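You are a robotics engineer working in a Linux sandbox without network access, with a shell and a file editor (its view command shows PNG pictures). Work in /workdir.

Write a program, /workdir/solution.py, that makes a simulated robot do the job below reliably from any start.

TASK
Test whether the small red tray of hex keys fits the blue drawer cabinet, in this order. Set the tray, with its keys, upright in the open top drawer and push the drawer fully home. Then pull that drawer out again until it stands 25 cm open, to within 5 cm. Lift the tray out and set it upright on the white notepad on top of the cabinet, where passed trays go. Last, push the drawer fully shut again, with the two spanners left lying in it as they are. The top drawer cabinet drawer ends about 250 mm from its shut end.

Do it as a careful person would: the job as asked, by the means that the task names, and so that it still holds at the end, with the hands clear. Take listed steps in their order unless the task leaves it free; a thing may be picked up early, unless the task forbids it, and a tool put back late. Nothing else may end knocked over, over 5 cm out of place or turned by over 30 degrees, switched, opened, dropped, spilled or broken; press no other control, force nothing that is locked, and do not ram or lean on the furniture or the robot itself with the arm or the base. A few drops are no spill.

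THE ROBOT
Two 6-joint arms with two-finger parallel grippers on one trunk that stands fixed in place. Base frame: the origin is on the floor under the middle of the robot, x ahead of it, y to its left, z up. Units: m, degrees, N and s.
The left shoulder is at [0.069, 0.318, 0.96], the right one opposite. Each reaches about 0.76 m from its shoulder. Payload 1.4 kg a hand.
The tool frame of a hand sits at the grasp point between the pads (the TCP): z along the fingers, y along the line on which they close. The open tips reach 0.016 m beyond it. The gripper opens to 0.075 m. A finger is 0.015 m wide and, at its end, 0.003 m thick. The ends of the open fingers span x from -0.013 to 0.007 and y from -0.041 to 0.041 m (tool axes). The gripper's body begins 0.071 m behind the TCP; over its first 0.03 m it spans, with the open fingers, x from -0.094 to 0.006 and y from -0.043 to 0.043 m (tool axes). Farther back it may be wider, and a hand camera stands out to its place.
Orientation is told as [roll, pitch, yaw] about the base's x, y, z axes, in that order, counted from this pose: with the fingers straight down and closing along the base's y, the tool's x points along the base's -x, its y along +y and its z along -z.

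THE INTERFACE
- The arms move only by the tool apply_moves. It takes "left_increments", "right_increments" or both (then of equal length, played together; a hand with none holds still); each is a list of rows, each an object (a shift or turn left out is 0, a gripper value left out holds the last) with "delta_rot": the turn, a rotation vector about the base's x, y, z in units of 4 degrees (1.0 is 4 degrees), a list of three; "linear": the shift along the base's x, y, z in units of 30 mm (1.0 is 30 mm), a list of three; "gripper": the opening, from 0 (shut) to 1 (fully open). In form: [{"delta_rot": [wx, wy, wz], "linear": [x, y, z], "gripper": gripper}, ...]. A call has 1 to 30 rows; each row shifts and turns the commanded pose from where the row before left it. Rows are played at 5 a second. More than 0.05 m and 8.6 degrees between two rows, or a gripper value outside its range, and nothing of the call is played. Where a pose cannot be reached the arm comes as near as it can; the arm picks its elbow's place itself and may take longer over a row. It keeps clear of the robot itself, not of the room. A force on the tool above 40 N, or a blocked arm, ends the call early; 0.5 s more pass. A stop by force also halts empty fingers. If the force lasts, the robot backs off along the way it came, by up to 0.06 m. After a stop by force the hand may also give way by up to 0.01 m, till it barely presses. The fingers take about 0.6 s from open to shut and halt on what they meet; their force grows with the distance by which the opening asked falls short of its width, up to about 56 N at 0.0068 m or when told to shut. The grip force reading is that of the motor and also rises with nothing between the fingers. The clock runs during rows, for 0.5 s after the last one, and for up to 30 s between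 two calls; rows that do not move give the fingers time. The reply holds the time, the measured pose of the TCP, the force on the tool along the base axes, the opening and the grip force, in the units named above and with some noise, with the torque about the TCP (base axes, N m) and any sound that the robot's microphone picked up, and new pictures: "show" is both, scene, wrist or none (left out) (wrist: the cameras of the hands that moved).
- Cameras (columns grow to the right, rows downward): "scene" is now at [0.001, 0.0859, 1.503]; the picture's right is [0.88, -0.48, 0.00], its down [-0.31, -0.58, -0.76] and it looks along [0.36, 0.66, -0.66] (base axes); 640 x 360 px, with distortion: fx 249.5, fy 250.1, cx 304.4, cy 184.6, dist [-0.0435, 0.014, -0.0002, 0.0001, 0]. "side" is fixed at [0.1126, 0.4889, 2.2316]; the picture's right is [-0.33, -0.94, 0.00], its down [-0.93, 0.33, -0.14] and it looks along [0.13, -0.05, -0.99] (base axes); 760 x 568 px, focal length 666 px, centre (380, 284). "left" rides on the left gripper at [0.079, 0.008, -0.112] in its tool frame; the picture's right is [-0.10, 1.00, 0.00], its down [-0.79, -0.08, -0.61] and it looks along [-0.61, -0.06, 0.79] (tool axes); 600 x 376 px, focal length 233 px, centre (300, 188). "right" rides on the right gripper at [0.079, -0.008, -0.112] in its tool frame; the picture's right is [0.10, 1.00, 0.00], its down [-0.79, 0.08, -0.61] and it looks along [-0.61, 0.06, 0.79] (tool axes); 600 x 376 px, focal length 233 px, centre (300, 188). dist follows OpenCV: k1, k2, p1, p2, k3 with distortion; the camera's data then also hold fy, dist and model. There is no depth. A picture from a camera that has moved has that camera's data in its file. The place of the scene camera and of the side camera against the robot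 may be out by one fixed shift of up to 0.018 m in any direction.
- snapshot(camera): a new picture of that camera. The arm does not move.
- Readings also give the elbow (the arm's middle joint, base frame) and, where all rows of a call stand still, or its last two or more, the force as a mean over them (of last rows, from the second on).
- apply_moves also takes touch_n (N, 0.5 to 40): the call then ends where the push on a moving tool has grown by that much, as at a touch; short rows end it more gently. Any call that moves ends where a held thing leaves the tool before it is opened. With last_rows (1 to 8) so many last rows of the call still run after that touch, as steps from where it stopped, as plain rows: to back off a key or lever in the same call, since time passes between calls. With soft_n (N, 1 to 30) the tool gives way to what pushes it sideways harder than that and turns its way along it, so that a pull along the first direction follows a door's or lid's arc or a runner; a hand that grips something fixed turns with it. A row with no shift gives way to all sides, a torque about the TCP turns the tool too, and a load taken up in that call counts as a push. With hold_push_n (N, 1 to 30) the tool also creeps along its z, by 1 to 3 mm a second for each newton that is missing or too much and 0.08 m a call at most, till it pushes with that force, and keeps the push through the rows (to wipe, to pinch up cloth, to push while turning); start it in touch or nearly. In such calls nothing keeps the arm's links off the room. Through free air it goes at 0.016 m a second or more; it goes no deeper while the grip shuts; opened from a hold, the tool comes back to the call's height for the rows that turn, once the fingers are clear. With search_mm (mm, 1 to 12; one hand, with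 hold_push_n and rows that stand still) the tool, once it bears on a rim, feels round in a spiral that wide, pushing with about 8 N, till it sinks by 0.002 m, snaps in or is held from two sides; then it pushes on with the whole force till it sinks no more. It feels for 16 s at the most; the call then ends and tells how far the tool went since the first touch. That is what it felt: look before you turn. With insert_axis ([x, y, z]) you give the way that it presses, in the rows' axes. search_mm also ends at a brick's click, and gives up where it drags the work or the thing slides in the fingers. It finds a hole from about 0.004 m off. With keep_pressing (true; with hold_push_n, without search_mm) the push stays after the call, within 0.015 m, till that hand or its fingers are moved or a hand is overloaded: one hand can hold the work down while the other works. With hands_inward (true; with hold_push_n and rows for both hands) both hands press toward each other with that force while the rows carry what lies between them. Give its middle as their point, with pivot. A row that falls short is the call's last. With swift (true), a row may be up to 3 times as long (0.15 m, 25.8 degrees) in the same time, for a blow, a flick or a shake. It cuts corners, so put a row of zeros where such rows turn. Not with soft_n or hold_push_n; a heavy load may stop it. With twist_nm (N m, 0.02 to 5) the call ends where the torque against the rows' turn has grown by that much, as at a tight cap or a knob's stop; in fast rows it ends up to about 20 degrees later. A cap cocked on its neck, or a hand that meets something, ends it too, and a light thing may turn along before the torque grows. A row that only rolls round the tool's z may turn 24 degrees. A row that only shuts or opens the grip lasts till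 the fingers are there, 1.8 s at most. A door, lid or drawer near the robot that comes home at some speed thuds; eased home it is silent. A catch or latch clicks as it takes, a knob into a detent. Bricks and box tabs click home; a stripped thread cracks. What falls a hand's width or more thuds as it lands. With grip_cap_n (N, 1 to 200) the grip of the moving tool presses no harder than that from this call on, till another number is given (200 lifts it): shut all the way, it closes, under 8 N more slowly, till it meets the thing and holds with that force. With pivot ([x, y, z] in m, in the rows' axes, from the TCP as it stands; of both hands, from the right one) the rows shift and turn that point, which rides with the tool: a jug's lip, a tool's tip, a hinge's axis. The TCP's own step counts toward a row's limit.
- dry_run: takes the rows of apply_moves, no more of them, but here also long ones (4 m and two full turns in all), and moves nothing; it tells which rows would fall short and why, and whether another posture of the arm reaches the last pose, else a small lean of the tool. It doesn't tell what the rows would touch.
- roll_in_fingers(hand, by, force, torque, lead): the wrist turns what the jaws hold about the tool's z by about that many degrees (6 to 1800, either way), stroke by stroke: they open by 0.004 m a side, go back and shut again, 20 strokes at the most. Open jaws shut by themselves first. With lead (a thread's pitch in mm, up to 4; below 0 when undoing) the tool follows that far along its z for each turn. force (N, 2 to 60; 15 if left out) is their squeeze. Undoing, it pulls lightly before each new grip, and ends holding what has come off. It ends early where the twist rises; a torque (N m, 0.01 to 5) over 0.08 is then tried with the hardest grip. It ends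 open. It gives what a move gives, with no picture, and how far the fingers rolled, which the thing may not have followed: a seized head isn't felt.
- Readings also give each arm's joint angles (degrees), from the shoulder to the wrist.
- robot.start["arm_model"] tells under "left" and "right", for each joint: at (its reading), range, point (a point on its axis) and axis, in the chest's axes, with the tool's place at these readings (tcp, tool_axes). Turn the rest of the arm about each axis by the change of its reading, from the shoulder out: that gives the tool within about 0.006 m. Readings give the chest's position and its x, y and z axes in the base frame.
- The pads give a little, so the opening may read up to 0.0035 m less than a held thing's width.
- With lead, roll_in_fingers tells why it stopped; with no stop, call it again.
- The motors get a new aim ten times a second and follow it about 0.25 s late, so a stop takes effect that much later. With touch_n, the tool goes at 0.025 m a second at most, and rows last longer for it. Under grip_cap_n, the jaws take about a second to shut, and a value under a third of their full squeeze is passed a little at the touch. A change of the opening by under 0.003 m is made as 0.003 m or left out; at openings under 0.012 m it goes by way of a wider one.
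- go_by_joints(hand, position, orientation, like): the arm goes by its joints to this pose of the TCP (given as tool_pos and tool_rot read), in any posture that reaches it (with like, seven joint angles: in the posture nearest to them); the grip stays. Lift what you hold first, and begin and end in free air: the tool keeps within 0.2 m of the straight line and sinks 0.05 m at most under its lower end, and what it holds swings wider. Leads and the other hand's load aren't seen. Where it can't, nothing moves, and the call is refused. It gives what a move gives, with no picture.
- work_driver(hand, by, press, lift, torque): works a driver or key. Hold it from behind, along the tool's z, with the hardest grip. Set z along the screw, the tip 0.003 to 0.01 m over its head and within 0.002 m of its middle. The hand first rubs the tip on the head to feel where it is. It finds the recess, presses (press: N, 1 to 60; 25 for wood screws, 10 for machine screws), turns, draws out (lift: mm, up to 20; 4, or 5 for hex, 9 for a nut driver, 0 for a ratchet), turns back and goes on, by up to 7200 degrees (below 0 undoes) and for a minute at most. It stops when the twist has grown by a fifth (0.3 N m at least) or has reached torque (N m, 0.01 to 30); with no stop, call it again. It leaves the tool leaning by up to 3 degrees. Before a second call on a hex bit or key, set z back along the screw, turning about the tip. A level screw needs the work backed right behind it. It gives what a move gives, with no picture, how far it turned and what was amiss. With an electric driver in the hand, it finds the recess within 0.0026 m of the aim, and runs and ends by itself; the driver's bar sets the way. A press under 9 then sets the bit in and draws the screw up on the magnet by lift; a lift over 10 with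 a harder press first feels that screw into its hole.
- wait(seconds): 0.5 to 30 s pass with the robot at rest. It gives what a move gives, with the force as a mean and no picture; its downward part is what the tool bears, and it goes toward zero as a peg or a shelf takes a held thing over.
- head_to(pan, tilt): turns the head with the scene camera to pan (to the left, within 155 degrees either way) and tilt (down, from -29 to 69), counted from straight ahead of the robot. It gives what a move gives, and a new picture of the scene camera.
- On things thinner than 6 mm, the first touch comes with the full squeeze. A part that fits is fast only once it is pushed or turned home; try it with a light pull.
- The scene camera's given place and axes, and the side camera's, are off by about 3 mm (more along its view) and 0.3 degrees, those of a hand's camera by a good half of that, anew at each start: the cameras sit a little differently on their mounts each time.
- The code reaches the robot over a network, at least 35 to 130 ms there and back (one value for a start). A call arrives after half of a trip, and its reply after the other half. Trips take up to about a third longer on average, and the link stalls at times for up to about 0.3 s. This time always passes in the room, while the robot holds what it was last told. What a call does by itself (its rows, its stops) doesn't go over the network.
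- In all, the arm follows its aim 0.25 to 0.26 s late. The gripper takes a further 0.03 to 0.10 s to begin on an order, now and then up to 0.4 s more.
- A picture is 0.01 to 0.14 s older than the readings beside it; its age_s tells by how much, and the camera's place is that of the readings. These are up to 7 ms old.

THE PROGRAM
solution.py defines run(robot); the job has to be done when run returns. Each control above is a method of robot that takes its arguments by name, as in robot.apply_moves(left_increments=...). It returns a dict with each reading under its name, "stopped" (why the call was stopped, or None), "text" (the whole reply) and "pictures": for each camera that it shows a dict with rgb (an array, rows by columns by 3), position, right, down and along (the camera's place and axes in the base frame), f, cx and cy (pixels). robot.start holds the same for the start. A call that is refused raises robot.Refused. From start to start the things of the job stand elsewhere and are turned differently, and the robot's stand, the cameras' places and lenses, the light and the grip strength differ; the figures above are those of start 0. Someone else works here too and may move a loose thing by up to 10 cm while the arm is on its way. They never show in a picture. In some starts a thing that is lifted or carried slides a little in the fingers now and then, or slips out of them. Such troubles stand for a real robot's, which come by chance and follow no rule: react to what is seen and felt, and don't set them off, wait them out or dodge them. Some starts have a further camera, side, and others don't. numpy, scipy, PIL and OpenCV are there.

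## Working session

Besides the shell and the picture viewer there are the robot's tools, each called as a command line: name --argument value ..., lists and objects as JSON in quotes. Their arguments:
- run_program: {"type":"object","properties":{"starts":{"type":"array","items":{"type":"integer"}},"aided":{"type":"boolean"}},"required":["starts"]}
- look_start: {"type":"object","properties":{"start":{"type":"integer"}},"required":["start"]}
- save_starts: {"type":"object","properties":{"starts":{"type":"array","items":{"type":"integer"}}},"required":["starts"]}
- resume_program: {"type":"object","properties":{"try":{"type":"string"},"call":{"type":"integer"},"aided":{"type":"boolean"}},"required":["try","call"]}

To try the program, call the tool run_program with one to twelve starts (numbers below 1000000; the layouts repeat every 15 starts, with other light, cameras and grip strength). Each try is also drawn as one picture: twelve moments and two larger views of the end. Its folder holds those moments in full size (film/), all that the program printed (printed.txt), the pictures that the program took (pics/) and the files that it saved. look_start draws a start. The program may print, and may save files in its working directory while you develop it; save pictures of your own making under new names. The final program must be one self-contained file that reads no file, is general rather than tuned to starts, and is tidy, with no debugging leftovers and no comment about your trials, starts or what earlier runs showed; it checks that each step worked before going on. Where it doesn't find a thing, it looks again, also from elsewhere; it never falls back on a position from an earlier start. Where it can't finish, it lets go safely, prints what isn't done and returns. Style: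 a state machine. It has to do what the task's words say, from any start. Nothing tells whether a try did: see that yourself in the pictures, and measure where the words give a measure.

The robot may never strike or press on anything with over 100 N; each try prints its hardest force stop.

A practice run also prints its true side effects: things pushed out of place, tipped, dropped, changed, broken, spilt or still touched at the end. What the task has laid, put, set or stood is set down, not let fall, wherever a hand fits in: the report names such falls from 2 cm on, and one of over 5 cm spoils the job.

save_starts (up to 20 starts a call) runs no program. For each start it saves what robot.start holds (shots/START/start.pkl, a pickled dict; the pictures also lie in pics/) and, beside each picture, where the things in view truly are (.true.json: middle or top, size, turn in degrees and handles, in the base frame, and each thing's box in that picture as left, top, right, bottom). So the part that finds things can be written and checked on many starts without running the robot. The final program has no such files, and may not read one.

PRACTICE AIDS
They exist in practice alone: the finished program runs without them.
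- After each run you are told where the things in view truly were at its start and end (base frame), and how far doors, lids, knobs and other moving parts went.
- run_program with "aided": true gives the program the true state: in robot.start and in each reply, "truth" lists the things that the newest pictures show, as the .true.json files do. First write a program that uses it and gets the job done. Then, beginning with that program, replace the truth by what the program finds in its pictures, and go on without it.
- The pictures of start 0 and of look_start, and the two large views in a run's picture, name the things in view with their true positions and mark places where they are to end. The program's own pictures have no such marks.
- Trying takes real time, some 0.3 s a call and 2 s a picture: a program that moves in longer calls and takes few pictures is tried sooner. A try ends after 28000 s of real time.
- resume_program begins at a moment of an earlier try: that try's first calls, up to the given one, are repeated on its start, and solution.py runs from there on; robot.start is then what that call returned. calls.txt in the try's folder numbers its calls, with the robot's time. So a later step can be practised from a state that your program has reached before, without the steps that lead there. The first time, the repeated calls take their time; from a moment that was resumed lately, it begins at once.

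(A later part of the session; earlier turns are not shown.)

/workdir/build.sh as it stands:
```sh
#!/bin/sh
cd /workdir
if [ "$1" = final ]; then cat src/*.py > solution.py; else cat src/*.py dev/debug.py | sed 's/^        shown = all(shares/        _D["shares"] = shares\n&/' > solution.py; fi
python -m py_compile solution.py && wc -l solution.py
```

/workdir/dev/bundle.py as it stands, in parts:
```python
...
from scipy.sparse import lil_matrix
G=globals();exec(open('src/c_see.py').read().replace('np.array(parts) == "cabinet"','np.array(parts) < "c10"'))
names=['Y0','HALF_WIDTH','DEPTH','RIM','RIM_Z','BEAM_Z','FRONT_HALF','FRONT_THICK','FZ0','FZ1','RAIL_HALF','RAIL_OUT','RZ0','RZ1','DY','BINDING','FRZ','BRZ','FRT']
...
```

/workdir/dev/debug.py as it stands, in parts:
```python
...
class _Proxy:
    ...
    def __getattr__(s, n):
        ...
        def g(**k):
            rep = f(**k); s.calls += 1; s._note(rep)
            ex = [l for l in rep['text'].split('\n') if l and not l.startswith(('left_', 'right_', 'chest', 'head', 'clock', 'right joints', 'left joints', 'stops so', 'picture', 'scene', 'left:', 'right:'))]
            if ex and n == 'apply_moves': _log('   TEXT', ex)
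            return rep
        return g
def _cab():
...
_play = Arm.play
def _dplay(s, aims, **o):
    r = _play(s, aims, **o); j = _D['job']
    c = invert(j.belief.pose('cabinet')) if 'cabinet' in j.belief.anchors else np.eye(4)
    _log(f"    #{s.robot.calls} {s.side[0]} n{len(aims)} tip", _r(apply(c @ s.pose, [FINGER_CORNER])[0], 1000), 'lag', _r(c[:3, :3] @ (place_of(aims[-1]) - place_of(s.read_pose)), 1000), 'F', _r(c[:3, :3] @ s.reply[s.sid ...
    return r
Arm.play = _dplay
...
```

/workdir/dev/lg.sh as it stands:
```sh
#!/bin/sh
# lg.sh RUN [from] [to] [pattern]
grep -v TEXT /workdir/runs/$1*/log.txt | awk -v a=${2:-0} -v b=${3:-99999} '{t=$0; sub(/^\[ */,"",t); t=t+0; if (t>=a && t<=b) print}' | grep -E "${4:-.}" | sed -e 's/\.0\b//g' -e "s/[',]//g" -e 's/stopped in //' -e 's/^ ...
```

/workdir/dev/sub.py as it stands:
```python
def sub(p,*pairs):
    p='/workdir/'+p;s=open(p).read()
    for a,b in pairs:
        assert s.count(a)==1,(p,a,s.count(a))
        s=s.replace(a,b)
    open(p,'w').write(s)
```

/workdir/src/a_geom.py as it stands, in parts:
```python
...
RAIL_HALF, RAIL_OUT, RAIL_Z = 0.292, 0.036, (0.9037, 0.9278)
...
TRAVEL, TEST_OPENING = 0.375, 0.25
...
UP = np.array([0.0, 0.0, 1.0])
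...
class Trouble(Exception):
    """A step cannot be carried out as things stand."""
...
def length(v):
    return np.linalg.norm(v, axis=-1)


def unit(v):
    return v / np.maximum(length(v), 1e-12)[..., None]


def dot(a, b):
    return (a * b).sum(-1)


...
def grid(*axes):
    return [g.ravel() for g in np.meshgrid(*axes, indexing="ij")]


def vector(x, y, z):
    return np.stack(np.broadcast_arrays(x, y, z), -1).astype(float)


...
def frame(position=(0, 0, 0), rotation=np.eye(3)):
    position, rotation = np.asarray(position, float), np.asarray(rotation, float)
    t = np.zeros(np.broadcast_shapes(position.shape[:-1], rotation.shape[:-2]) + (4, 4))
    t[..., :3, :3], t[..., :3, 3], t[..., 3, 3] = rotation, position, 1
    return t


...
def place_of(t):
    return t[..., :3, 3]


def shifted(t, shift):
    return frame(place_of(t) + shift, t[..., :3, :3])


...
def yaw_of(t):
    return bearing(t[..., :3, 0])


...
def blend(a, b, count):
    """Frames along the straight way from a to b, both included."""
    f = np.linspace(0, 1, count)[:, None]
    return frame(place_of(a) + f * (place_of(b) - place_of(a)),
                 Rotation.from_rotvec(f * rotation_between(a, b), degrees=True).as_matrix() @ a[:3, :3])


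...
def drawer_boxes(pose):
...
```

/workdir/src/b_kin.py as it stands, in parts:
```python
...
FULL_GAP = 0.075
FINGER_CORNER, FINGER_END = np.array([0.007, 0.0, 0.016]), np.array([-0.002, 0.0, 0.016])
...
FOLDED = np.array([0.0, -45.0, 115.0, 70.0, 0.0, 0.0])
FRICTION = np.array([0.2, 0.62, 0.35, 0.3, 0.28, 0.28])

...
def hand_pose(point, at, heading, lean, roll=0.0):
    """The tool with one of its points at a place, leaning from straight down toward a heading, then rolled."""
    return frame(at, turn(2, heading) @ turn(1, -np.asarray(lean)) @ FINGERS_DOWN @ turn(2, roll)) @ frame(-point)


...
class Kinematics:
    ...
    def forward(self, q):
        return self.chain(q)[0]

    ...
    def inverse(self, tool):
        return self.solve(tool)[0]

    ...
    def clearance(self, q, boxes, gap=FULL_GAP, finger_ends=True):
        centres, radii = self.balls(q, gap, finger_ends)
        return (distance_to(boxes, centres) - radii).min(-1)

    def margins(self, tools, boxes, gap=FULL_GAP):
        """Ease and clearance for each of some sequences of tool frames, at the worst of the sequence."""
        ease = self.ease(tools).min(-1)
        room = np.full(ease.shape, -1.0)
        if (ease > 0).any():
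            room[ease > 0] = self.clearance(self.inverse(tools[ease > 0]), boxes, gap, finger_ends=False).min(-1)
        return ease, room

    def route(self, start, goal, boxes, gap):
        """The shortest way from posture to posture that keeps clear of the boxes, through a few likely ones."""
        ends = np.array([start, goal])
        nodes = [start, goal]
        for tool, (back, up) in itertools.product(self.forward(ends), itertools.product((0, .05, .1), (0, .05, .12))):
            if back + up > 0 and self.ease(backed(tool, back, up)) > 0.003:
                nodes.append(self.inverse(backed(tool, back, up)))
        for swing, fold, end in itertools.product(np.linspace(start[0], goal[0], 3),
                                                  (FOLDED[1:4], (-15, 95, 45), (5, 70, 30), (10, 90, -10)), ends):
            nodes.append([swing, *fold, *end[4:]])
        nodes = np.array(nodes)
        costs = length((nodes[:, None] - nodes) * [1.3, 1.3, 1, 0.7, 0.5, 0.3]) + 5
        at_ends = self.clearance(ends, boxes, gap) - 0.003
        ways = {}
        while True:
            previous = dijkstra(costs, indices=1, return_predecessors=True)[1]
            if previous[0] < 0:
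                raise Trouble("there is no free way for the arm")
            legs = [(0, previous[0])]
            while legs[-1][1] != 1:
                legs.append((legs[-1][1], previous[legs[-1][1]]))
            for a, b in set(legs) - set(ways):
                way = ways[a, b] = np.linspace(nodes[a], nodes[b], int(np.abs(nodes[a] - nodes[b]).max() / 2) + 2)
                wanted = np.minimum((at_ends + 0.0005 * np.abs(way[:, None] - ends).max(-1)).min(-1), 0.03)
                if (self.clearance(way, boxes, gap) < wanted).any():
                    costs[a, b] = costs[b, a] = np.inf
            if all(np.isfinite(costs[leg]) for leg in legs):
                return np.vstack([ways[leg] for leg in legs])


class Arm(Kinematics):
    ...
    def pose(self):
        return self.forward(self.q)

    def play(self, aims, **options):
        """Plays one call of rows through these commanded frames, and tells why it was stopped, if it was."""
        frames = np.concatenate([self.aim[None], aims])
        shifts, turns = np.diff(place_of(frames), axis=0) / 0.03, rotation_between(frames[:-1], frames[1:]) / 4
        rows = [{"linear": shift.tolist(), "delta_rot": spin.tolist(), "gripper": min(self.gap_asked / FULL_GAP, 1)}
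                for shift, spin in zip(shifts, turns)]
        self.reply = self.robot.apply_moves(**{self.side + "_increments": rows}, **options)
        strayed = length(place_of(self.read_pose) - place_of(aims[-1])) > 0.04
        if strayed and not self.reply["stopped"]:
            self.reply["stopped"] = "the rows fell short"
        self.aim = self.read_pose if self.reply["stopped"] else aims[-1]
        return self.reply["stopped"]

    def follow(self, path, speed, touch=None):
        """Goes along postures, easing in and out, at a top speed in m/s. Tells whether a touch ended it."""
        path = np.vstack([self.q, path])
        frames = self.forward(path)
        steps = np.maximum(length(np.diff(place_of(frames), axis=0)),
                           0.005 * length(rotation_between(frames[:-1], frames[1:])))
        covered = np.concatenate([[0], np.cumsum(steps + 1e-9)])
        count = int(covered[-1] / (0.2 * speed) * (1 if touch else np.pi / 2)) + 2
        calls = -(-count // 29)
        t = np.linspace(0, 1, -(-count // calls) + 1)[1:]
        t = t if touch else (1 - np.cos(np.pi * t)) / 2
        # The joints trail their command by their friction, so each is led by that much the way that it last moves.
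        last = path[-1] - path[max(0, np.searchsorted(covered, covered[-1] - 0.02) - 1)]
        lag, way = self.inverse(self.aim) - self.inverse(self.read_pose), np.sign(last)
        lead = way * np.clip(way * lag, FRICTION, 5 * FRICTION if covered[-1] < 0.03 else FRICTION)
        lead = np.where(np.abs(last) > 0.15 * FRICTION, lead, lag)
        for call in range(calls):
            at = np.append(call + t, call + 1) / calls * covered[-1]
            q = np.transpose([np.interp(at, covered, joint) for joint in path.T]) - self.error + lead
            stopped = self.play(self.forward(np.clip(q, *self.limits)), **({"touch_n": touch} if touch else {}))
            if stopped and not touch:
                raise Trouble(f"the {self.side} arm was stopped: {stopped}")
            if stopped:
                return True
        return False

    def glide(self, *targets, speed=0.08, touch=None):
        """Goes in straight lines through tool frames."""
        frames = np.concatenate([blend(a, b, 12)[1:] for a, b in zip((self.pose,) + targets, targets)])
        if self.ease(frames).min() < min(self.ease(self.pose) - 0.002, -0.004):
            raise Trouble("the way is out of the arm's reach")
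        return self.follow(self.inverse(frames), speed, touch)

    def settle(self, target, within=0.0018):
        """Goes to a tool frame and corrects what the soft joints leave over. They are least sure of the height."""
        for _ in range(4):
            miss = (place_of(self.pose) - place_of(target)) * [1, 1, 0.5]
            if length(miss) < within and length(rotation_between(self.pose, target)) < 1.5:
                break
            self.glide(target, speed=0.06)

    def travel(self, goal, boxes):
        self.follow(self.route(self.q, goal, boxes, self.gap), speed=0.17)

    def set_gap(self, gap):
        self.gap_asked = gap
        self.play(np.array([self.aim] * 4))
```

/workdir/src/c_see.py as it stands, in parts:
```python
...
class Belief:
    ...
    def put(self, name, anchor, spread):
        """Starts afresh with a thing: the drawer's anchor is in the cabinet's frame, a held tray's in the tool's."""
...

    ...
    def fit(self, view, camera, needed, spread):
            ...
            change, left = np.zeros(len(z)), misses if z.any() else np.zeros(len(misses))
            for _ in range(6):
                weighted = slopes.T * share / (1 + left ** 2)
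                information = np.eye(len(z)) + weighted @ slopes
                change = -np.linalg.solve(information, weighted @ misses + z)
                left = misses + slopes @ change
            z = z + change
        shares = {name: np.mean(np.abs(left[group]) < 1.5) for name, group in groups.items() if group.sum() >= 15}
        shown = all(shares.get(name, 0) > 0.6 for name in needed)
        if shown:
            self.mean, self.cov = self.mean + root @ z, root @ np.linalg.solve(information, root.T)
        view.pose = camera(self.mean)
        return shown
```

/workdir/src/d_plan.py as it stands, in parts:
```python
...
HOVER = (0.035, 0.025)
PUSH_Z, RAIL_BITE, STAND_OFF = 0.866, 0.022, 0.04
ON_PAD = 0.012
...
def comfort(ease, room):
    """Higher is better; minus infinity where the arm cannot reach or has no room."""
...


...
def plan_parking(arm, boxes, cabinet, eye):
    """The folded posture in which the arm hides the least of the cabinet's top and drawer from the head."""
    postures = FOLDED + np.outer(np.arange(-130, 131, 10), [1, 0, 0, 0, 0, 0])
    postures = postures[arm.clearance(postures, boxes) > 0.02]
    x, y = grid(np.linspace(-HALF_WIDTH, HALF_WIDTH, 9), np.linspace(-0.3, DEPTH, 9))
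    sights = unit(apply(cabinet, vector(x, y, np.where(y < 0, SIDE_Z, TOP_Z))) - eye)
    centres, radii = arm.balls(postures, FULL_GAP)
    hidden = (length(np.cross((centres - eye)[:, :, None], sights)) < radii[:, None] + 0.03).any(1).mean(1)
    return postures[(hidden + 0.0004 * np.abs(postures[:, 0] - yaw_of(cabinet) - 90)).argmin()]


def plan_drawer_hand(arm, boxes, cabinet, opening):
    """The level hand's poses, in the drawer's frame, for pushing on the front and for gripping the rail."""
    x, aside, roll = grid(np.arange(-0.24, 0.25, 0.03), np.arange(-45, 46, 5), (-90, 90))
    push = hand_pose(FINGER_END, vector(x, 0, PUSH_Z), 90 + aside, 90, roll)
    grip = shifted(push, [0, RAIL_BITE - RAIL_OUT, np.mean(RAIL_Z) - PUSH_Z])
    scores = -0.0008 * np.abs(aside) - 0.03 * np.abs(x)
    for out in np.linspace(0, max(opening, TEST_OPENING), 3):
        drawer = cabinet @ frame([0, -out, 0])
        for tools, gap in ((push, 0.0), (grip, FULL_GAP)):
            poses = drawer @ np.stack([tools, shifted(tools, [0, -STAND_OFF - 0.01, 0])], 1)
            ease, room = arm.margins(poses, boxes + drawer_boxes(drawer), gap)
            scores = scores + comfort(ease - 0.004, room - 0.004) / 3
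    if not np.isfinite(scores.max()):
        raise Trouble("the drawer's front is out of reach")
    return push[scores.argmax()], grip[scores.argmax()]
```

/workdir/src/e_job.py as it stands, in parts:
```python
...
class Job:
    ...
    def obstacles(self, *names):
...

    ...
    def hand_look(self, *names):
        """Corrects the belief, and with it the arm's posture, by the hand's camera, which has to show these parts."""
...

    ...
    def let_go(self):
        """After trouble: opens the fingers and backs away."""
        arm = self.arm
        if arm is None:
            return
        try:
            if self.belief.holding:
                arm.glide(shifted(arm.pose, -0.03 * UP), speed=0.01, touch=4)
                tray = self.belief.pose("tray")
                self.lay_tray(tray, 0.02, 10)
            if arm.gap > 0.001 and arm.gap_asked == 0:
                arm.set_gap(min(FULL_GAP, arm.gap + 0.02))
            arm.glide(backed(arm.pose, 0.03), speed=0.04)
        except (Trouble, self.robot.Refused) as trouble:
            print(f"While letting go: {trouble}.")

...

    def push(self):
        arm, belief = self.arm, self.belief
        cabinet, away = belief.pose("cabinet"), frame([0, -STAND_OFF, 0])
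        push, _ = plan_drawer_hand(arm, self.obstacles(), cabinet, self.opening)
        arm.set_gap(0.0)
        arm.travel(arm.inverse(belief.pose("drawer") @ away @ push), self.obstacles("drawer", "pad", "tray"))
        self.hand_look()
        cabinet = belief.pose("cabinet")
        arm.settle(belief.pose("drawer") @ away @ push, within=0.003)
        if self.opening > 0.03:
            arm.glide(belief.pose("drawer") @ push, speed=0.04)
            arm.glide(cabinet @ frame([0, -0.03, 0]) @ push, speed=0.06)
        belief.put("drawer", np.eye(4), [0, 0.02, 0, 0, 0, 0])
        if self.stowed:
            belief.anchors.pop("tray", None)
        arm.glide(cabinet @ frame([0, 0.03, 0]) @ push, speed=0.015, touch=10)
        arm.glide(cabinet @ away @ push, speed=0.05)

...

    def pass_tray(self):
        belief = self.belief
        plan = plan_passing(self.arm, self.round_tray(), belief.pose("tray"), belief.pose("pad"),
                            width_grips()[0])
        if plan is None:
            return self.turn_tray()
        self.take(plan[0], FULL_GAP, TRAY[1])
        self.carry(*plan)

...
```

View /workdir/dev/z.png

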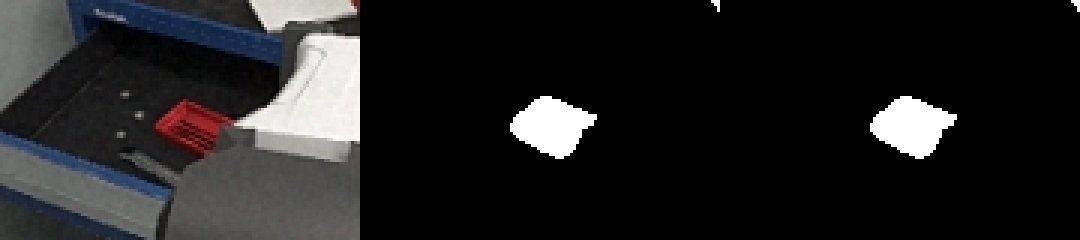

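```bash
cd /workdir && python - <<'E'
exec(open('dev/sub.py').read())
sub('src/b_kin.py',
('''FRICTION = np''','''FOLDS = np.array([FOLDED[1:4], (-15, 95, 45), (5, 70, 30), (10, 90, -10), (45, 45, 10)])
FRICTION = np'''),
('''itertools.product((0, .05, .1), (0, .05, .12))''','''itertools.product((0, .025, .08), (0, .06, .12))'''),
('''        for swing, fold, end in itertools.product(np.linspace(start[0], goal[0], 3),
                                                  (FOLDED[1:4], (-15, 95, 45), (5, 70, 30), (10, 90, -10)), ends):
''','''        for swing, fold, end in itertools.product(np.linspace(start[0], goal[0], 3), FOLDS, ends):
'''),
('''                wanted = np.minimum((at_ends + 0.0005 * np.abs(way[:, None] - ends).max(-1)).min(-1), 0.03)
''','''                away = np.maximum(np.abs(way[:, None] - ends).max(-1) - 8, 0)
                wanted = np.minimum((at_ends + 0.0007 * away).min(-1), 0.03)
'''),
('''    def follow(self, path, speed, touch=None):
        """Goes along postures, easing in and out, at a top speed in m/s. Tells whether a touch ended it."""
''','''    def follow(self, path, speed):
        """Goes along postures, easing in and out, at a top speed in m/s."""
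'''),
("(1 if touch else np.pi / 2)) + 2","np.pi / 2) + 2"),
('''        t = np.linspace(0, 1, -(-count // calls) + 1)[1:]
        t = t if touch else (1 - np.cos(np.pi * t)) / 2
''','''        t = (1 - np.cos(np.linspace(0, np.pi, -(-count // calls) + 1)[1:])) / 2
'''),
('''            stopped = self.play(self.forward(np.clip(q, *self.limits)), **({"touch_n": touch} if touch else {}))
            if stopped and not touch:
                raise Trouble(f"the {self.side} arm was stopped: {stopped}")
            if stopped:
                return True
        return False

    def glide(self, *targets, speed=0.08, touch=None):''','''            self.play(self.forward(np.clip(q, *self.limits)))

    def glide(self, *targets, speed=0.08):'''),
("return self.follow(self.inverse(frames), speed, touch)","self.follow(self.inverse(frames), speed)"),
('''    def play(self, aims, **options):
        """Plays one call of rows through these commanded frames, and tells why it was stopped, if it was."""''','''    def play(self, aims):
        """Plays one call of rows through these commanded frames."""'''),
('''        self.reply = self.robot.apply_moves(**{self.side + "_increments": rows}, **options)
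        strayed = length(place_of(self.read_pose) - place_of(aims[-1])) > 0.04
        if strayed and not self.reply["stopped"]:
            self.reply["stopped"] = "the rows fell short"
        self.aim = self.read_pose if self.reply["stopped"] else aims[-1]
        return self.reply["stopped"]
''','''        self.reply = self.robot.apply_moves(**{self.side + "_increments": rows})
        if self.reply["stopped"] or length(place_of(self.read_pose) - place_of(aims[-1])) > 0.06:
            self.aim = self.read_pose
            raise Trouble(f"the {self.side} arm was stopped: {self.reply['stopped'] or 'the rows fell short'}")
        self.aim = aims[-1]
'''),
('''    def travel(self''','''    def press_on(self, step, most):
        """Moves the command on in steps for as long as the hand follows. The soft joints keep the push gentle."""
        for _ in range(most):
            before = place_of(self.pose)
            self.play(blend(self.aim, shifted(self.aim, step), 5)[1:])
            if dot(place_of(self.pose) - before, unit(step)) < 0.25 * length(step):
                return

    def travel(self'''))
s=open('src/d_plan.py').read()
a=s.index('def plan_drawer_hand(')
s=s[:a]+'''def plan_drawer_hand(arm, boxes, cabinet, opening):
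    """The pose, in the drawer's frame, of the level hand with its fingertips at the face of the rail."""
    x, aside, roll = grid(np.arange(-0.24, 0.25, 0.03), np.arange(-45, 46, 5), (-90, 90))
    tools = hand_pose(FINGER_END, vector(x, -RAIL_OUT, np.mean(RAIL_Z)), 90 + aside, 90, roll)
    stages = np.stack([shifted(tools, [0, y, 0]) for y in (RAIL_BITE, -STAND_OFF)], 1)
    scores = -0.0008 * np.abs(aside) - 0.03 * np.abs(x)
    for out in np.linspace(0, max(opening, PULLED), 3):
        drawer = cabinet @ frame([0, -out, 0])
        ease, room = arm.margins(drawer @ stages, boxes + drawer_boxes(drawer))
        scores = scores + comfort(ease - 0.004, room - 0.002)
    if not np.isfinite(scores.max()):
        raise Trouble("the drawer's rail is out of reach")
    return tools[scores.argmax()]


'''
open('src/d_plan.py','w').write(s)
sub('src/d_plan.py',
("PUSH_Z, RAIL_BITE, STAND_OFF = 0.866, 0.022, 0.04","RAIL_BITE, STAND_OFF, PULLED = 0.022, 0.022, TEST_OPENING + 0.008"),
('''    """The folded posture in which''','''    """The posture in which'''),
('''    postures = FOLDED + np.outer(np.arange(-130, 131, 10), [1, 0, 0, 0, 0, 0])
    postures = postures[arm.clearance(postures, boxes) > 0.02]
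''','''    postures = np.array([[swing, *fold, 0, 0] for swing in range(-130, 131, 10) for fold in FOLDS])
    postures = postures[arm.clearance(postures, boxes) > 0.04]
'''),
('''    return postures[(hidden + 0.0004 * np.abs(postures[:, 0] - yaw_of(cabinet) - 90)).argmin()]''',
'''    return postures[(hidden + 0.0004 * np.abs(postures[:, 0] - yaw_of(cabinet) - 90) + 0.0001 * postures[:, 1]).argmin()]'''))
s=open('src/e_job.py').read()
a=s.index('    def push(self)');b=s.index('    def pass_tray(')
s=s[:a]+'''    def face_rail(self, gap):
        """Brings the hand before the drawer's rail. Gives its pose at the rail's face and the way into the cabinet."""
        arm, belief = self.arm, self.belief
        at_rail = plan_drawer_hand(arm, self.obstacles(), belief.pose("cabinet"), self.opening)
        before = shifted(at_rail, [0, -STAND_OFF, 0])
        arm.set_gap(gap)
        arm.travel(arm.inverse(belief.pose("drawer") @ before), self.obstacles("drawer", "pad", "tray"))
        self.hand_look()
        arm.settle(belief.pose("drawer") @ before, within=0.002)
        self.hand_look()
        return belief.pose("drawer") @ at_rail, belief.pose("cabinet")[:3, 1]

    def slid_drawer(self, opening):
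        self.belief.put("drawer", frame([0, -opening, 0]), [0, 0.02, 0, 0, 0, 0])
        if self.stowed:
            self.belief.anchors.pop("tray", None)

    def push(self):
        arm = self.arm
        at_rail, inward = self.face_rail(0.0)
        home = shifted(at_rail, self.opening * inward)
        arm.glide(at_rail, speed=0.03)
        self.slid_drawer(0.0)
        arm.glide(home, speed=0.06)
        arm.press_on(0.007 * inward, most=6)
        arm.glide(shifted(home, -1.5 * STAND_OFF * inward), speed=0.05)

    def pull(self):
        arm = self.arm
        at_rail, inward = self.face_rail(FULL_GAP)
        arm.settle(shifted(at_rail, RAIL_BITE * inward), within=0.003)
        arm.set_gap(0.0)
        if abs(arm.gap - np.ptp(RAIL_Z)) > 0.008:
            raise Trouble("the fingers do not hold the rail")
        goal = shifted(arm.pose, (self.opening - PULLED) * inward)
        self.slid_drawer(PULLED)
        arm.glide(goal, speed=0.06)
        arm.settle(goal, within=0.004)
        arm.set_gap(FULL_GAP)
        arm.glide(shifted(arm.pose, -(RAIL_BITE + STAND_OFF) * inward), speed=0.05)

'''+s[b:]
open('src/e_job.py','w').write(s)
sub('src/e_job.py',
("arm.glide(shifted(arm.pose, -0.03 * UP), speed=0.01, touch=4)","arm.press_on(-0.007 * UP, most=25)"),
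("            if self.belief.holding:\n                arm.press_on(-0.007 * UP, most=25)\n","            if self.belief.holding:\n                if arm.gap > 0.001:\n                    arm.press_on(-0.012 * UP, most=15)\n"))
sub('src/c_see.py',("shares.get(name, 0) > 0.6 for","shares.get(name, 0) > 0.7 for"))
sub('dev/debug.py',("def _dplay(s, aims, **o):\n    r = _play(s, aims, **o); j","def _dplay(s, aims, **o):\n    try: _play(s, aims)\n    finally: _dlog(s, aims)\ndef _dlog(s, aims, o='', r=''):\n    j"),("    return r\n",""))
E
./build.sh
```

```text
1416 solution.py
```

run_program --starts '[1,0]' --aided true

```text
start 1: the program ran to its end; ended at 949 s after 486 calls; force stops 0; side effects: adjustable spanner is still touched; hex key tray was dropped, not set down; picture: runs/010_start1/film.png
truly, at the start (base frame, m): hex key tray middle [0.579, -0.374, 0.969], turned -135.0 degrees; top drawer cabinet drawer inside top [0.643, -0.077, 0.837], turned -135.0 degrees; top drawer cabinet drawer middle [0.577, -0.011, 0.863], slid to 0.25 (shut 0.0, open 0.375); notepad middle [0.774, -0.262, 0.964], turned -170.0 degrees; paint brush middle [0.403, -0.474, 0.868], turned -45.0 degrees; blank flange middle [0.304, -0.544, 0.871], turned -135.0 degrees; 6 mm hex key middle [0.575, -0.373, 0.967], turned -135.0 degrees; 5 mm hex key middle [0.585, -0.375, 0.966], turned -135.0 degrees; 4 mm hex key middle [0.595, -0.376, 0.966], turned -135.0 degrees; adjustable spanner middle [0.603, 0.062, 0.845], turned -147.0 degrees; grease tin middle [0.177, -0.601, 0.877], turned -135.0 degrees; spanner middle [0.678, -0.105, 0.841], turned -103.0 degrees; bronze bush middle [0.057, -0.665, 0.87], turned -135.0 degrees
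truly, at the end (base frame, m): hex key tray middle [0.569, -0.031, 0.846], turned -162.0 degrees; top drawer cabinet drawer inside top [0.648, -0.082, 0.837], turned -135.0 degrees; top drawer cabinet drawer middle [0.582, -0.016, 0.863], slid to 0.2425 (shut 0.0, open 0.375); notepad middle [0.774, -0.262, 0.964], turned -170.0 degrees; 6 mm hex key middle [0.58, -0.042, 0.844], turned -169.0 degrees; 5 mm hex key middle [0.587, -0.045, 0.844], turned -169.0 degrees; 4 mm hex key middle [0.593, -0.05, 0.843], turned -176.0 degrees; adjustable spanner middle [0.608, 0.058, 0.846], turned -151.0 degrees; spanner middle [0.684, -0.111, 0.841], turned -103.0 degrees; second drawer cabinet drawer middle [0.753, -0.188, 0.755], slid to 0.0 (shut 0.0, open 0.375); third drawer cabinet drawer middle [0.753, -0.188, 0.647], slid to 0.0 (shut 0.0, open 0.375); fourth drawer cabinet drawer middle [0.753, -0.188, 0.538], slid to 0.0 (shut 0.0, open 0.375)
truly, parts that move: top drawer cabinet drawer slides from 0 (shut) to 375 (open) mm: 250 at the start, -0 to 250 on the way, 242.5 at the end; second drawer cabinet drawer slides from 0 (shut) to 375 (open) mm: 0 at the start, 0 to 0 on the way, 0 at the end; third drawer cabinet drawer slides from 0 (shut) to 375 (open) mm: 0 at the start, 0 to 0 on the way, 0 at the end; fourth drawer cabinet drawer slides from 0 (shut) to 375 (open) mm: 0 at the start, 0 to 0 on the way, 0 at the end
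cabinet, the tray and the notepad: row 1 steps farther than a row can; nothing moved.
While letting go: row 1 steps farther than a row can; nothing moved.
While trying to find the cabinet, the tray and the notepad: row 1 steps farther than a row can; nothing moved.
While letting go: row 1 steps farther than a row can; nothing moved.
While trying to find the cabinet, the tray and the notepad: row 1 steps farther than a row can; nothing moved.
While letting go: row 1 steps farther than a row can; nothing moved.
While trying to find the cabinet, the tray and the notepad: row 1 steps farther than a row can; nothing moved.
While letting go: row 1 steps farther than a row can; nothing moved.
While trying to find the cabinet, the tray and the notepad: row 1 steps farther than a row can; nothing moved.
While letting go: row 1 steps farther than a row can; nothing moved.
While trying to find the cabinet, the tray and the notepad: row 1 steps farther than a row can; nothing moved.
While letting go: row 1 steps farther than a row can; nothing moved.
While trying to find the cabinet, the tray and the notepad: row 1 steps farther than a row can; nothing moved.
While letting go: row 1 steps farther than a row can; nothing moved.
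While trying to find the cabinet, the tray and the notepad: row 1 steps farther than a row can; nothing moved.
While letting go: row 1 steps farther than a row can; nothing moved.
While trying to find the cabinet, the tray and the notepad: row 1 steps farther than a row can; nothing moved.
While letting go: row 1 steps farther than a row can; nothing moved.
While trying to find the cabinet, the tray and the notepad: row 1 steps farther than a row can; nothing moved.
While letting go: row 1 steps farther than a row can; nothing moved.
While trying to find the cabinet, the tray and the notepad: row 1 steps farther than a row can; nothing moved.
While letting go: row 1 steps farther than a row can; nothing moved.
While trying to find the cabinet, the tray and the notepad: row 1 steps farther than a row can; nothing moved.
While letting go: row 1 steps farther than a row can; nothing moved.
While trying to find the cabinet, the tray and the notepad: row 1 steps farther than a row can; nothing moved.
While letting go: row 1 steps farther than a row can; nothing moved.
Not done: could not find the cabinet, the tray and the notepad, so the job ends there.
{'FOLD': 1, 'LOOK': 41, 'STOW': 1, 'PUSH': 1, 'PULL': 5, 'PASS': 7, 'NUDGE': 0, 'DONE': 0} cpu 96

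start 0: the program ran to its end; ended at 496 s after 157 calls; force stops 0; side effects: cart pad was pushed out of place; picture: runs/010_start0/film.png
truly, at the start (base frame, m): hex key tray middle [0.434, 0.687, 0.969], turned -45.0 degrees; top drawer cabinet drawer inside top [0.218, 0.784, 0.837], turned -45.0 degrees; top drawer cabinet drawer middle [0.152, 0.718, 0.863], slid to 0.25 (shut 0.0, open 0.375); notepad middle [0.301, 0.895, 0.964], turned -91.0 degrees; adjustable spanner middle [0.079, 0.744, 0.845], turned -57.0 degrees; spanner middle [0.247, 0.82, 0.841], turned -13.0 degrees; 6 mm hex key middle [0.433, 0.683, 0.967], turned -45.0 degrees; 5 mm hex key middle [0.435, 0.693, 0.966], turned -45.0 degrees; 4 mm hex key middle [0.436, 0.703, 0.966], turned -45.0 degrees; second drawer cabinet drawer middle [0.329, 0.895, 0.755], slid to 0.0 (shut 0.0, open 0.375); third drawer cabinet drawer middle [0.329, 0.895, 0.647], slid to 0.0 (shut 0.0, open 0.375); paint brush middle [0.615, 0.544, 0.868], turned 45.0 degrees
truly, at the end (base frame, m): hex key tray middle [0.346, 0.991, 0.977], turned 63.0 degrees; top drawer cabinet drawer middle [0.329, 0.895, 0.863], slid to -0.0 (shut 0.0, open 0.375); notepad middle [0.35, 0.996, 0.964], turned -117.0 degrees
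truly, parts that move: top drawer cabinet drawer slides from 0 (shut) to 375 (open) mm: 250 at the start, -0 to 253.9 on the way, -0 at the end; second drawer cabinet drawer slides from 0 (shut) to 375 (open) mm: 0 at the start, 0 to 0 on the way, 0 at the end; third drawer cabinet drawer slides from 0 (shut) to 375 (open) mm: 0 at the start, 0 to 0 on the way, 0 at the end; bath lid turns from 0 (shut) to 100 (open) degrees: -0 at the start, -0 to -0 on the way, -0 at the end; fourth drawer cabinet drawer slides from 0 (shut) to 375 (open) mm: 0 at the start, 0 to 0 on the way, 0 at the end
Done: the tray fits the drawer and stands on the notepad, and the drawer is shut.
{'FOLD': 1, 'LOOK': 8, 'STOW': 2, 'PUSH': 2, 'PULL': 1, 'PASS': 1, 'NUDGE': 1, 'DONE': 0} cpu 55
```

```bash
cd /workdir && dev/lg.sh 010_start0 150 600 | sed -e 's/| open[^d]*//' -e 's/ dq.*//' -e 's/ q \[.*//' | grep -v ' n[23][0-9] ' | cut -c1-170 | head -120
```

```text
[152.9] #48 l n13 tip [105.5 -102.4 886.4] lag [-0.5 1.8 7] F [-0.6 -0.1 -2] gap 0.0749
[152.9] >> look 
[167.4] fit021 S [tray] {cab: 0.99 dra: 1 pad: 1 tra: 1} tray [61.4 -82.5 837] y161 t0 err[1 2 -0] 1 T0 | pad [-21.4 109.2 960] y-46 t0 err[-1 2 0] -0 T0 
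[167.4] >> push tray [61.4 -82.5 837] y161 t0 err[1 2 -0] 1 T0 | pad [-21.4 109.2 960] y-46 t0 err[-1 2 0] -0 T0 
[172.8] #52 l n4 tip [921.6 -549.1 1114] lag [0.8 -1.6 -4.8] F [-4.4 1.7 -1.7] gap 0
[192.9] fit022 W [] {dra: 1} tray [61.4 -82.5 837] y161 t0 err[1 1 -0] 1 T0 | pad [-21.4 109.2 960] y-46 t0 err[-1 2 0] -0 T0
[194.5] #57 l n3 tip [-172.6 -306.5 916.1] lag [-1.6 -1 6.9] F [0.6 -0.3 -2.8] gap 0
[194.5] fit023 W [] {dra: 1} tray [61.4 -82.5 837] y161 t0 err[1 1 -0] 1 T0 | pad [-21.4 109.2 960] y-46 t0 err[-1 2 0] -0 T0
[197.1] #59 l n8 tip [-171.6 -284.7 916.3] lag [0.9 2.1 3.9] F [-1.6 -0.2 -2.8] gap 0
[201.2] #60 l n18 tip [-171.2 -167.2 912.1] lag [-0.9 9.7 0.2] F [4.2 -5.8 2.1] gap 0
[205.3] #61 l n18 tip [-170 -34.3 912.6] lag [-1.2 2.4 -1.4] F [3.9 -3.7 1.9] gap 0
[206.7] #62 l n4 tip [-169.9 -33.5 912.3] lag [-1.2 8.6 -1.1] F [7 -8 1.4] gap 0
[208.9] #63 l n8 tip [-171.6 -67.6 912] lag [0.7 -1 7.9] F [-2.8 2.3 -2.7] gap 0
[208.9] >> look 
[227.7] >> pull pad [-21.5 108.8 960] y-46 t0 err[-1 1 0] -0 T0 
[232.3] #68 l n4 tip [918.8 -547.5 1112.8] lag [2.9 -1.5 -6.1] F [-7.3 0.3 -2.4] gap 0.075
[251.7] fit027 W [] {cab: 1 dra: 1} pad [-21.5 108.8 960] y-46 t0 err[-1 1 -0] -0 T0
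[253.4] #73 l n3 tip [-171.8 -55.4 915.4] lag [1.4 2 -4.5] F [2.5 -1.3 -0.7] gap 0.075
[253.4] fit028 W [] {cab: 1 dra: 1} pad [-21.5 108.8 960] y-46 t0 err[-1 1 -0] -0 T0
[256] #75 l n8 tip [-172.3 -12.7 916.1] lag [1.2 3 -5.1] F [3.3 -2.5 1.8] gap 0.075
[257.8] #76 l n4 tip [-173 -11.9 916.4] lag [1.8 2.2 -5.4] F [2.1 -0.8 1.9] gap 0.0238
[262.1] #77 l n19 tip [-174.9 -134 918.3] lag [2.1 -8.8 1.8] F [-3.7 5.9 -1.9] gap 0.0238
[266.5] #78 l n19 tip [-174.3 -262.4 919.4] lag [2.4 -9.1 0.1] F [-1.9 5.2 0.8] gap 0.0238
[267.9] #79 l n4 tip [-174.1 -268.3 919] lag [5 -8.9 -9.3] F [-1.3 5.2 4.7] gap 0.0238
[270] #80 l n4 tip [-174.2 -267.2 919.7] lag [5.1 -10 -9.9] F [-0.3 -0.1 -0.6] gap 0.075
[272.4] #81 l n9 tip [-170.5 -311.6 914.5] lag [1.1 -0.9 -2.1] F [1.1 1.3 2.8] gap 0.075
[272.4] >> look 
[294.7] fit032 S [tray] {cab: 0.99 dra: 1 pad: 1 tra: 1} tray [61.6 -86.3 837] y161 t0 err[1 2 -0] 1 T0 | pad [-21.6 109.1 960] y-46 t0 err[-1 1 0] -0 T0 
[294.7] >> pass_tray tray [61.6 -86.3 837] y161 t0 err[1 2 -0] 1 T0 | pad [-21.6 109.1 960] y-46 t0 err[-1 1 0] -0 T0 
[294.7] >> take 
[300.3] #87 l n4 tip [919.7 -548.1 1109.4] lag [1.7 -0.4 -2.7] F [-3.3 1.1 -1.3] gap 0.075
[312.9] fit033 W [tray] {cab: 1 dra: 0.49 tra: 0.99} tray [61.1 -89.3 837.1] y160 t0.1 err[0 -1 0] 0 T0 | pad [-21.6 109.1 960] y-46 t0 err[-1 1 0] -0 T0
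[315.4] #91 l n7 tip [89.7 -100.7 863.5] lag [0.2 -1.2 -4.6] F [1 0.3 1.8] gap 0.075
[315.4] fit034 W [tray] {cab: 1 dra: 0.59 tra: 1} tray [60.3 -89.5 837.1] y160 t0.1 err[-1 -1 0] 0 T0 | pad [-21.6 109.1 960] y-46 t0 err[-1 1 0] -0 T0
[317.7] #93 l n6 tip [80.7 -98.8 838.3] lag [-0.1 -1 -4.4] F [0.6 -0.4 2.2] gap 0.075
[318.9] #94 l n3 tip [81.7 -98.3 838.4] lag [0.1 1.4 -0.7] F [-0.1 -3.3 -0.6] gap 0.075
[320] #95 l n3 tip [80.5 -95 842.5] lag [-0.6 1 4.7] F [-0.1 0.8 -0.5] gap 0.075
[321.2] #96 l n3 tip [81.5 -99.6 840.5] lag [0.6 0.2 2.3] F [-0.5 2 -1] gap 0.075
[321.2] fit035 W [tray] {cab: 1 dra: 0.63 tra: 0.99} tray [60 -93.2 837] y161 t0.2 err[-1 -5 -0] 1 T0 | pad [-21.6 109.1 960] y-46 t0 err[-1 1 0] -0 T0
[322.8] #98 l n3 tip [80.6 -100.8 840.5] lag [-0.9 3.1 5.4] F [-0.3 1.3 -0.3] gap 0.075
[322.8] fit036 W [tray] {cab: 1 dra: 0.61 tra: 0.99} tray [59.5 -93.7 836.9] y161 t0.3 err[-1 -5 -0] 1 T0 | pad [-21.6 109.1 960] y-46 t0 err[-1 1 0] -0 T0
[324.9] #100 l n4 tip [80.8 -100.4 840.6] lag [-0.5 2.9 5.2] F [0.5 0.8 -0.1] gap 0.0629
[324.9] >> carry 
[330.1] fit037 W [tray] {cab: 1 dra: 0.82 pad: 1 tra: 1} tray [59.3 -96.9 985.8] y161 t0.6 err[2 -2 -0] 1 T1 | pad [-21.5 109 960] y-46 t0 err[-1 1 0] 0 T0
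[338.3] #104 l n4 tip [-12.7 87.8 982.9] lag [-0.1 5.1 16.5] F [0.5 -0.5 -2.6] gap 0.0629
[338.3] fit038 W [tray] {cab: 1 pad: 0 tra: 0.98} tray [-24.1 107.9 973.8] y108 t1.2 err[1 0 1] -0 T1 | pad [-21.5 109 960] y-46 t0 err[34 -103 0] 26 T0
[338.3] >> set_down 
[341.1] #106 l n8 tip [-15.5 91.7 971.1] lag [3.6 1.3 9.8] F [-5 9.7 3.3] gap 0.0629
[342.6] #107 l n4 tip [-15.1 91.9 970.9] lag [3.2 1 10] F [-2.9 5.2 0.3] gap 0.0749
[345.8] #108 l n13 tip [-7.1 66.9 1014.9] lag [0.3 -3.9 5.9] F [-1.8 6.9 1.9] gap 0.0749
[345.8] >> look 
[361.7] fit042 S [tray] {cab: 0.99 dra: 1 pad: 1 tra: 1} tray [-27 115.3 961.4] y108 t1.5 err[-2 3 -3] -0 T4 | pad [-57.2 214.3 960] y-72 t0 err[-1 2 0] 0 T0 
[361.7] >> nudge tray [-27 115.3 961.4] y108 t1.5 err[-2 3 -3] -0 T4 | pad [-57.2 214.3 960] y-72 t0 err[-1 2 0] 0 T0 
[366.7] #113 l n4 tip [916.8 -546.6 1132.4] lag [2.5 -1 -5.2] F [-8.4 1.2 -3.5] gap 0
[381.5] fit043 W [tray pad] {cab: 1 pad: 1 tra: 1} tray [-25.8 112.7 963.7] y108 t3.1 err[-1 0 -0] 0 T4 | pad [-57 213.7 960] y-72 t0 err[-1 1 0] 0 T0
[383.9] #118 l n7 tip [3.7 44 969.5] lag [1.9 2.7 -5.2] F [-0.7 -0.4 0.9] gap 0
[385.1] #119 l n3 tip [4.6 45.5 970.5] lag [2.7 4.3 -1.8] F [2.3 -4.6 -1] gap 0
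[388.8] #120 l n16 tip [-6.4 76.4 971.2] lag [1.6 3.8 -2.2] F [3.3 -5.4 -0.3] gap 0
[388.8] fit044 W [tray pad] {cab: 1 pad: 1 tra: 1} tray [-32.1 134.4 965] y108 t4.9 err[-1 3 -0] 0 T5 | pad [-56.6 213.7 960] y-72 t0 err[-1 1 0] 0 T0
[390.6] #122 l n4 tip [-1.5 68.1 968] lag [2.9 0.8 7.1] F [-3.1 4.5 0.5] gap 0
[394.4] #123 l n16 tip [-12.6 98.1 971.5] lag [1.8 3.5 -2.7] F [2.2 -5.6 -0.5] gap 0
[394.4] fit045 W [tray pad] {cab: 1 pad: 1 tra: 1} tray [-39.3 153.3 966.2] y108 t6.6 err[-0 1 0] 0 T6 | pad [-56.6 213.9 960] y-72 t0 err[-0 1 0] 0 T0
[396.2] #125 l n4 tip [-11.3 85.3 966.7] lag [0.9 -0.9 7.7] F [-2.5 5.6 0.6] gap 0
[397.3] #126 l n3 tip [-9.4 85.2 969.4] lag [1.2 0.7 8.1] F [-2.6 4.7 0.4] gap 0
[401.1] #127 l n16 tip [-19.5 116.7 972.8] lag [1.2 3.4 -4.1] F [2.6 -5.7 -0.2] gap 0
[401.1] fit046 W [tray pad] {cab: 0.99 pad: 1 tra: 1} tray [-44.7 171.1 967.7] y108 t0.3 err[-0 1 -0] 0 T0 | pad [-56.6 214.1 960] y-72 t0 err[1 0 0] 0 T0
[402.9] #129 l n4 tip [-15.6 104.8 977.3] lag [-1.1 -1.9 6.8] F [-2.8 5.7 0.4] gap 0
[406.7] #130 l n16 tip [-25.2 134.7 978.9] lag [1.1 4 -4.6] F [3.9 -6.4 -2.1] gap 0
[406.7] fit047 W [tray pad] {cab: 0.95 pad: 1 tra: 0.99} tray [-50.5 189.7 967.8] y108 t0.3 err[-0 1 -0] -0 T0 | pad [-56.6 214.4 960] y-72 t0 err[1 1 0] 0 T0
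[408.4] #132 l n4 tip [-23 121.8 975.4] lag [-1.3 -0.4 9.7] F [-3.8 5.9 0.7] gap 0
[409.6] #133 l n3 tip [-23.3 123.5 980.5] lag [0.5 1 12.3] F [-1.5 2.9 -0.6] gap 0
[413.3] #134 l n16 tip [-32.7 153.5 978.9] lag [2.3 3.6 -4.7] F [6.6 -10.5 -2.5] gap 0
[413.3] fit048 W [tray pad] {cab: 1 pad: 1 tra: 1} tray [-57.2 209.5 968] y108 t0.2 err[-1 2 0] 0 T0 | pad [-56.7 214.6 960] y-72 t0 err[1 1 0] -0 T0
[416.5] #136 l n11 tip [-26.4 128 1010.7] lag [1.6 -1.8 7.4] F [-5 7.8 1.5] gap 0
[416.5] >> look 
[433.1] fit052 S [tray] {cab: 0.99 dra: 1 pad: 1 tra: 1} tray [-60.4 218 966.2] y109 t1.7 err[-4 11 -2] 1 T0 | pad [-57.8 216.8 960] y-72 t0 err[-1 3 -0] -0 T0 
[433.1] >> push tray [-60.4 218 966.2] y109 t1.7 err[-4 11 -2] 1 T0 | pad [-57.8 216.8 960] y-72 t0 err[-1 3 -0] -0 T0 
[437.9] #141 l n4 tip [917.6 -546.4 1128.4] lag [2.5 -1.1 -3.7] F [-6.2 0.7 -1.9] gap 0
[457.9] fit053 W [] {dra: 1} tray [-60.4 218 966.2] y109 t1.7 err[-4 11 -2] 1 T0 | pad [-57.8 216.8 960] y-72 t0 err[-1 3 -0] -0 T0
[459.5] #146 l n3 tip [-171.3 -311.7 913.8] lag [-0.1 0.5 5.4] F [-1.1 0.7 -2.6] gap 0
[460.6] #147 l n3 tip [-171.6 -310 915.3] lag [0.6 1.6 5.8] F [0.8 -0.3 -1.5] gap 0
[460.6] fit054 W [] {dra: 1} tray [-60.4 218 966.2] y109 t1.7 err[-4 11 -2] 1 T0 | pad [-57.8 216.8 960] y-72 t0 err[-1 3 -0] -0 T0
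[463.2] #149 l n8 tip [-172.3 -289.2 917.1] lag [1.5 2.9 4.3] F [-1.6 -0.4 -3.3] gap 0
[467.6] #150 l n19 tip [-173.9 -170.4 915.3] lag [1.2 10.7 -2.4] F [4.4 -6.1 2.2] gap 0
[471.9] #151 l n19 tip [-171.3 -34.6 914.5] lag [0.1 2.8 -3.3] F [2.5 -2.9 1.8] gap 0
[473.2] #152 l n4 tip [-171.4 -33.9 914.4] lag [0.4 9.1 -3.3] F [7 -8.3 2.1] gap 0
[475.4] #153 l n8 tip [-172.3 -67.5 911.1] lag [1.4 -1.1 8.9] F [-4.9 3.6 -4.1] gap 0
[475.4] >> look 
[495.5] fit058 S [tray] {cab: 1 dra: 1 pad: 1 tra: 1} tray [-60.6 217.7 966.2] y109 t1.7 err[-4 11 -2] 1 T0 | pad [-57.7 216.9 960] y-72 t0 err[-0 3 0] -0 T0 
[495.5] END tray [-60.6 217.7 966.2] y109 t1.7 err[-4 11 -2] 1 T0 | pad [-57.7 216.9 960] y-72 t0 err[-0 3 0] -0 T0 
```

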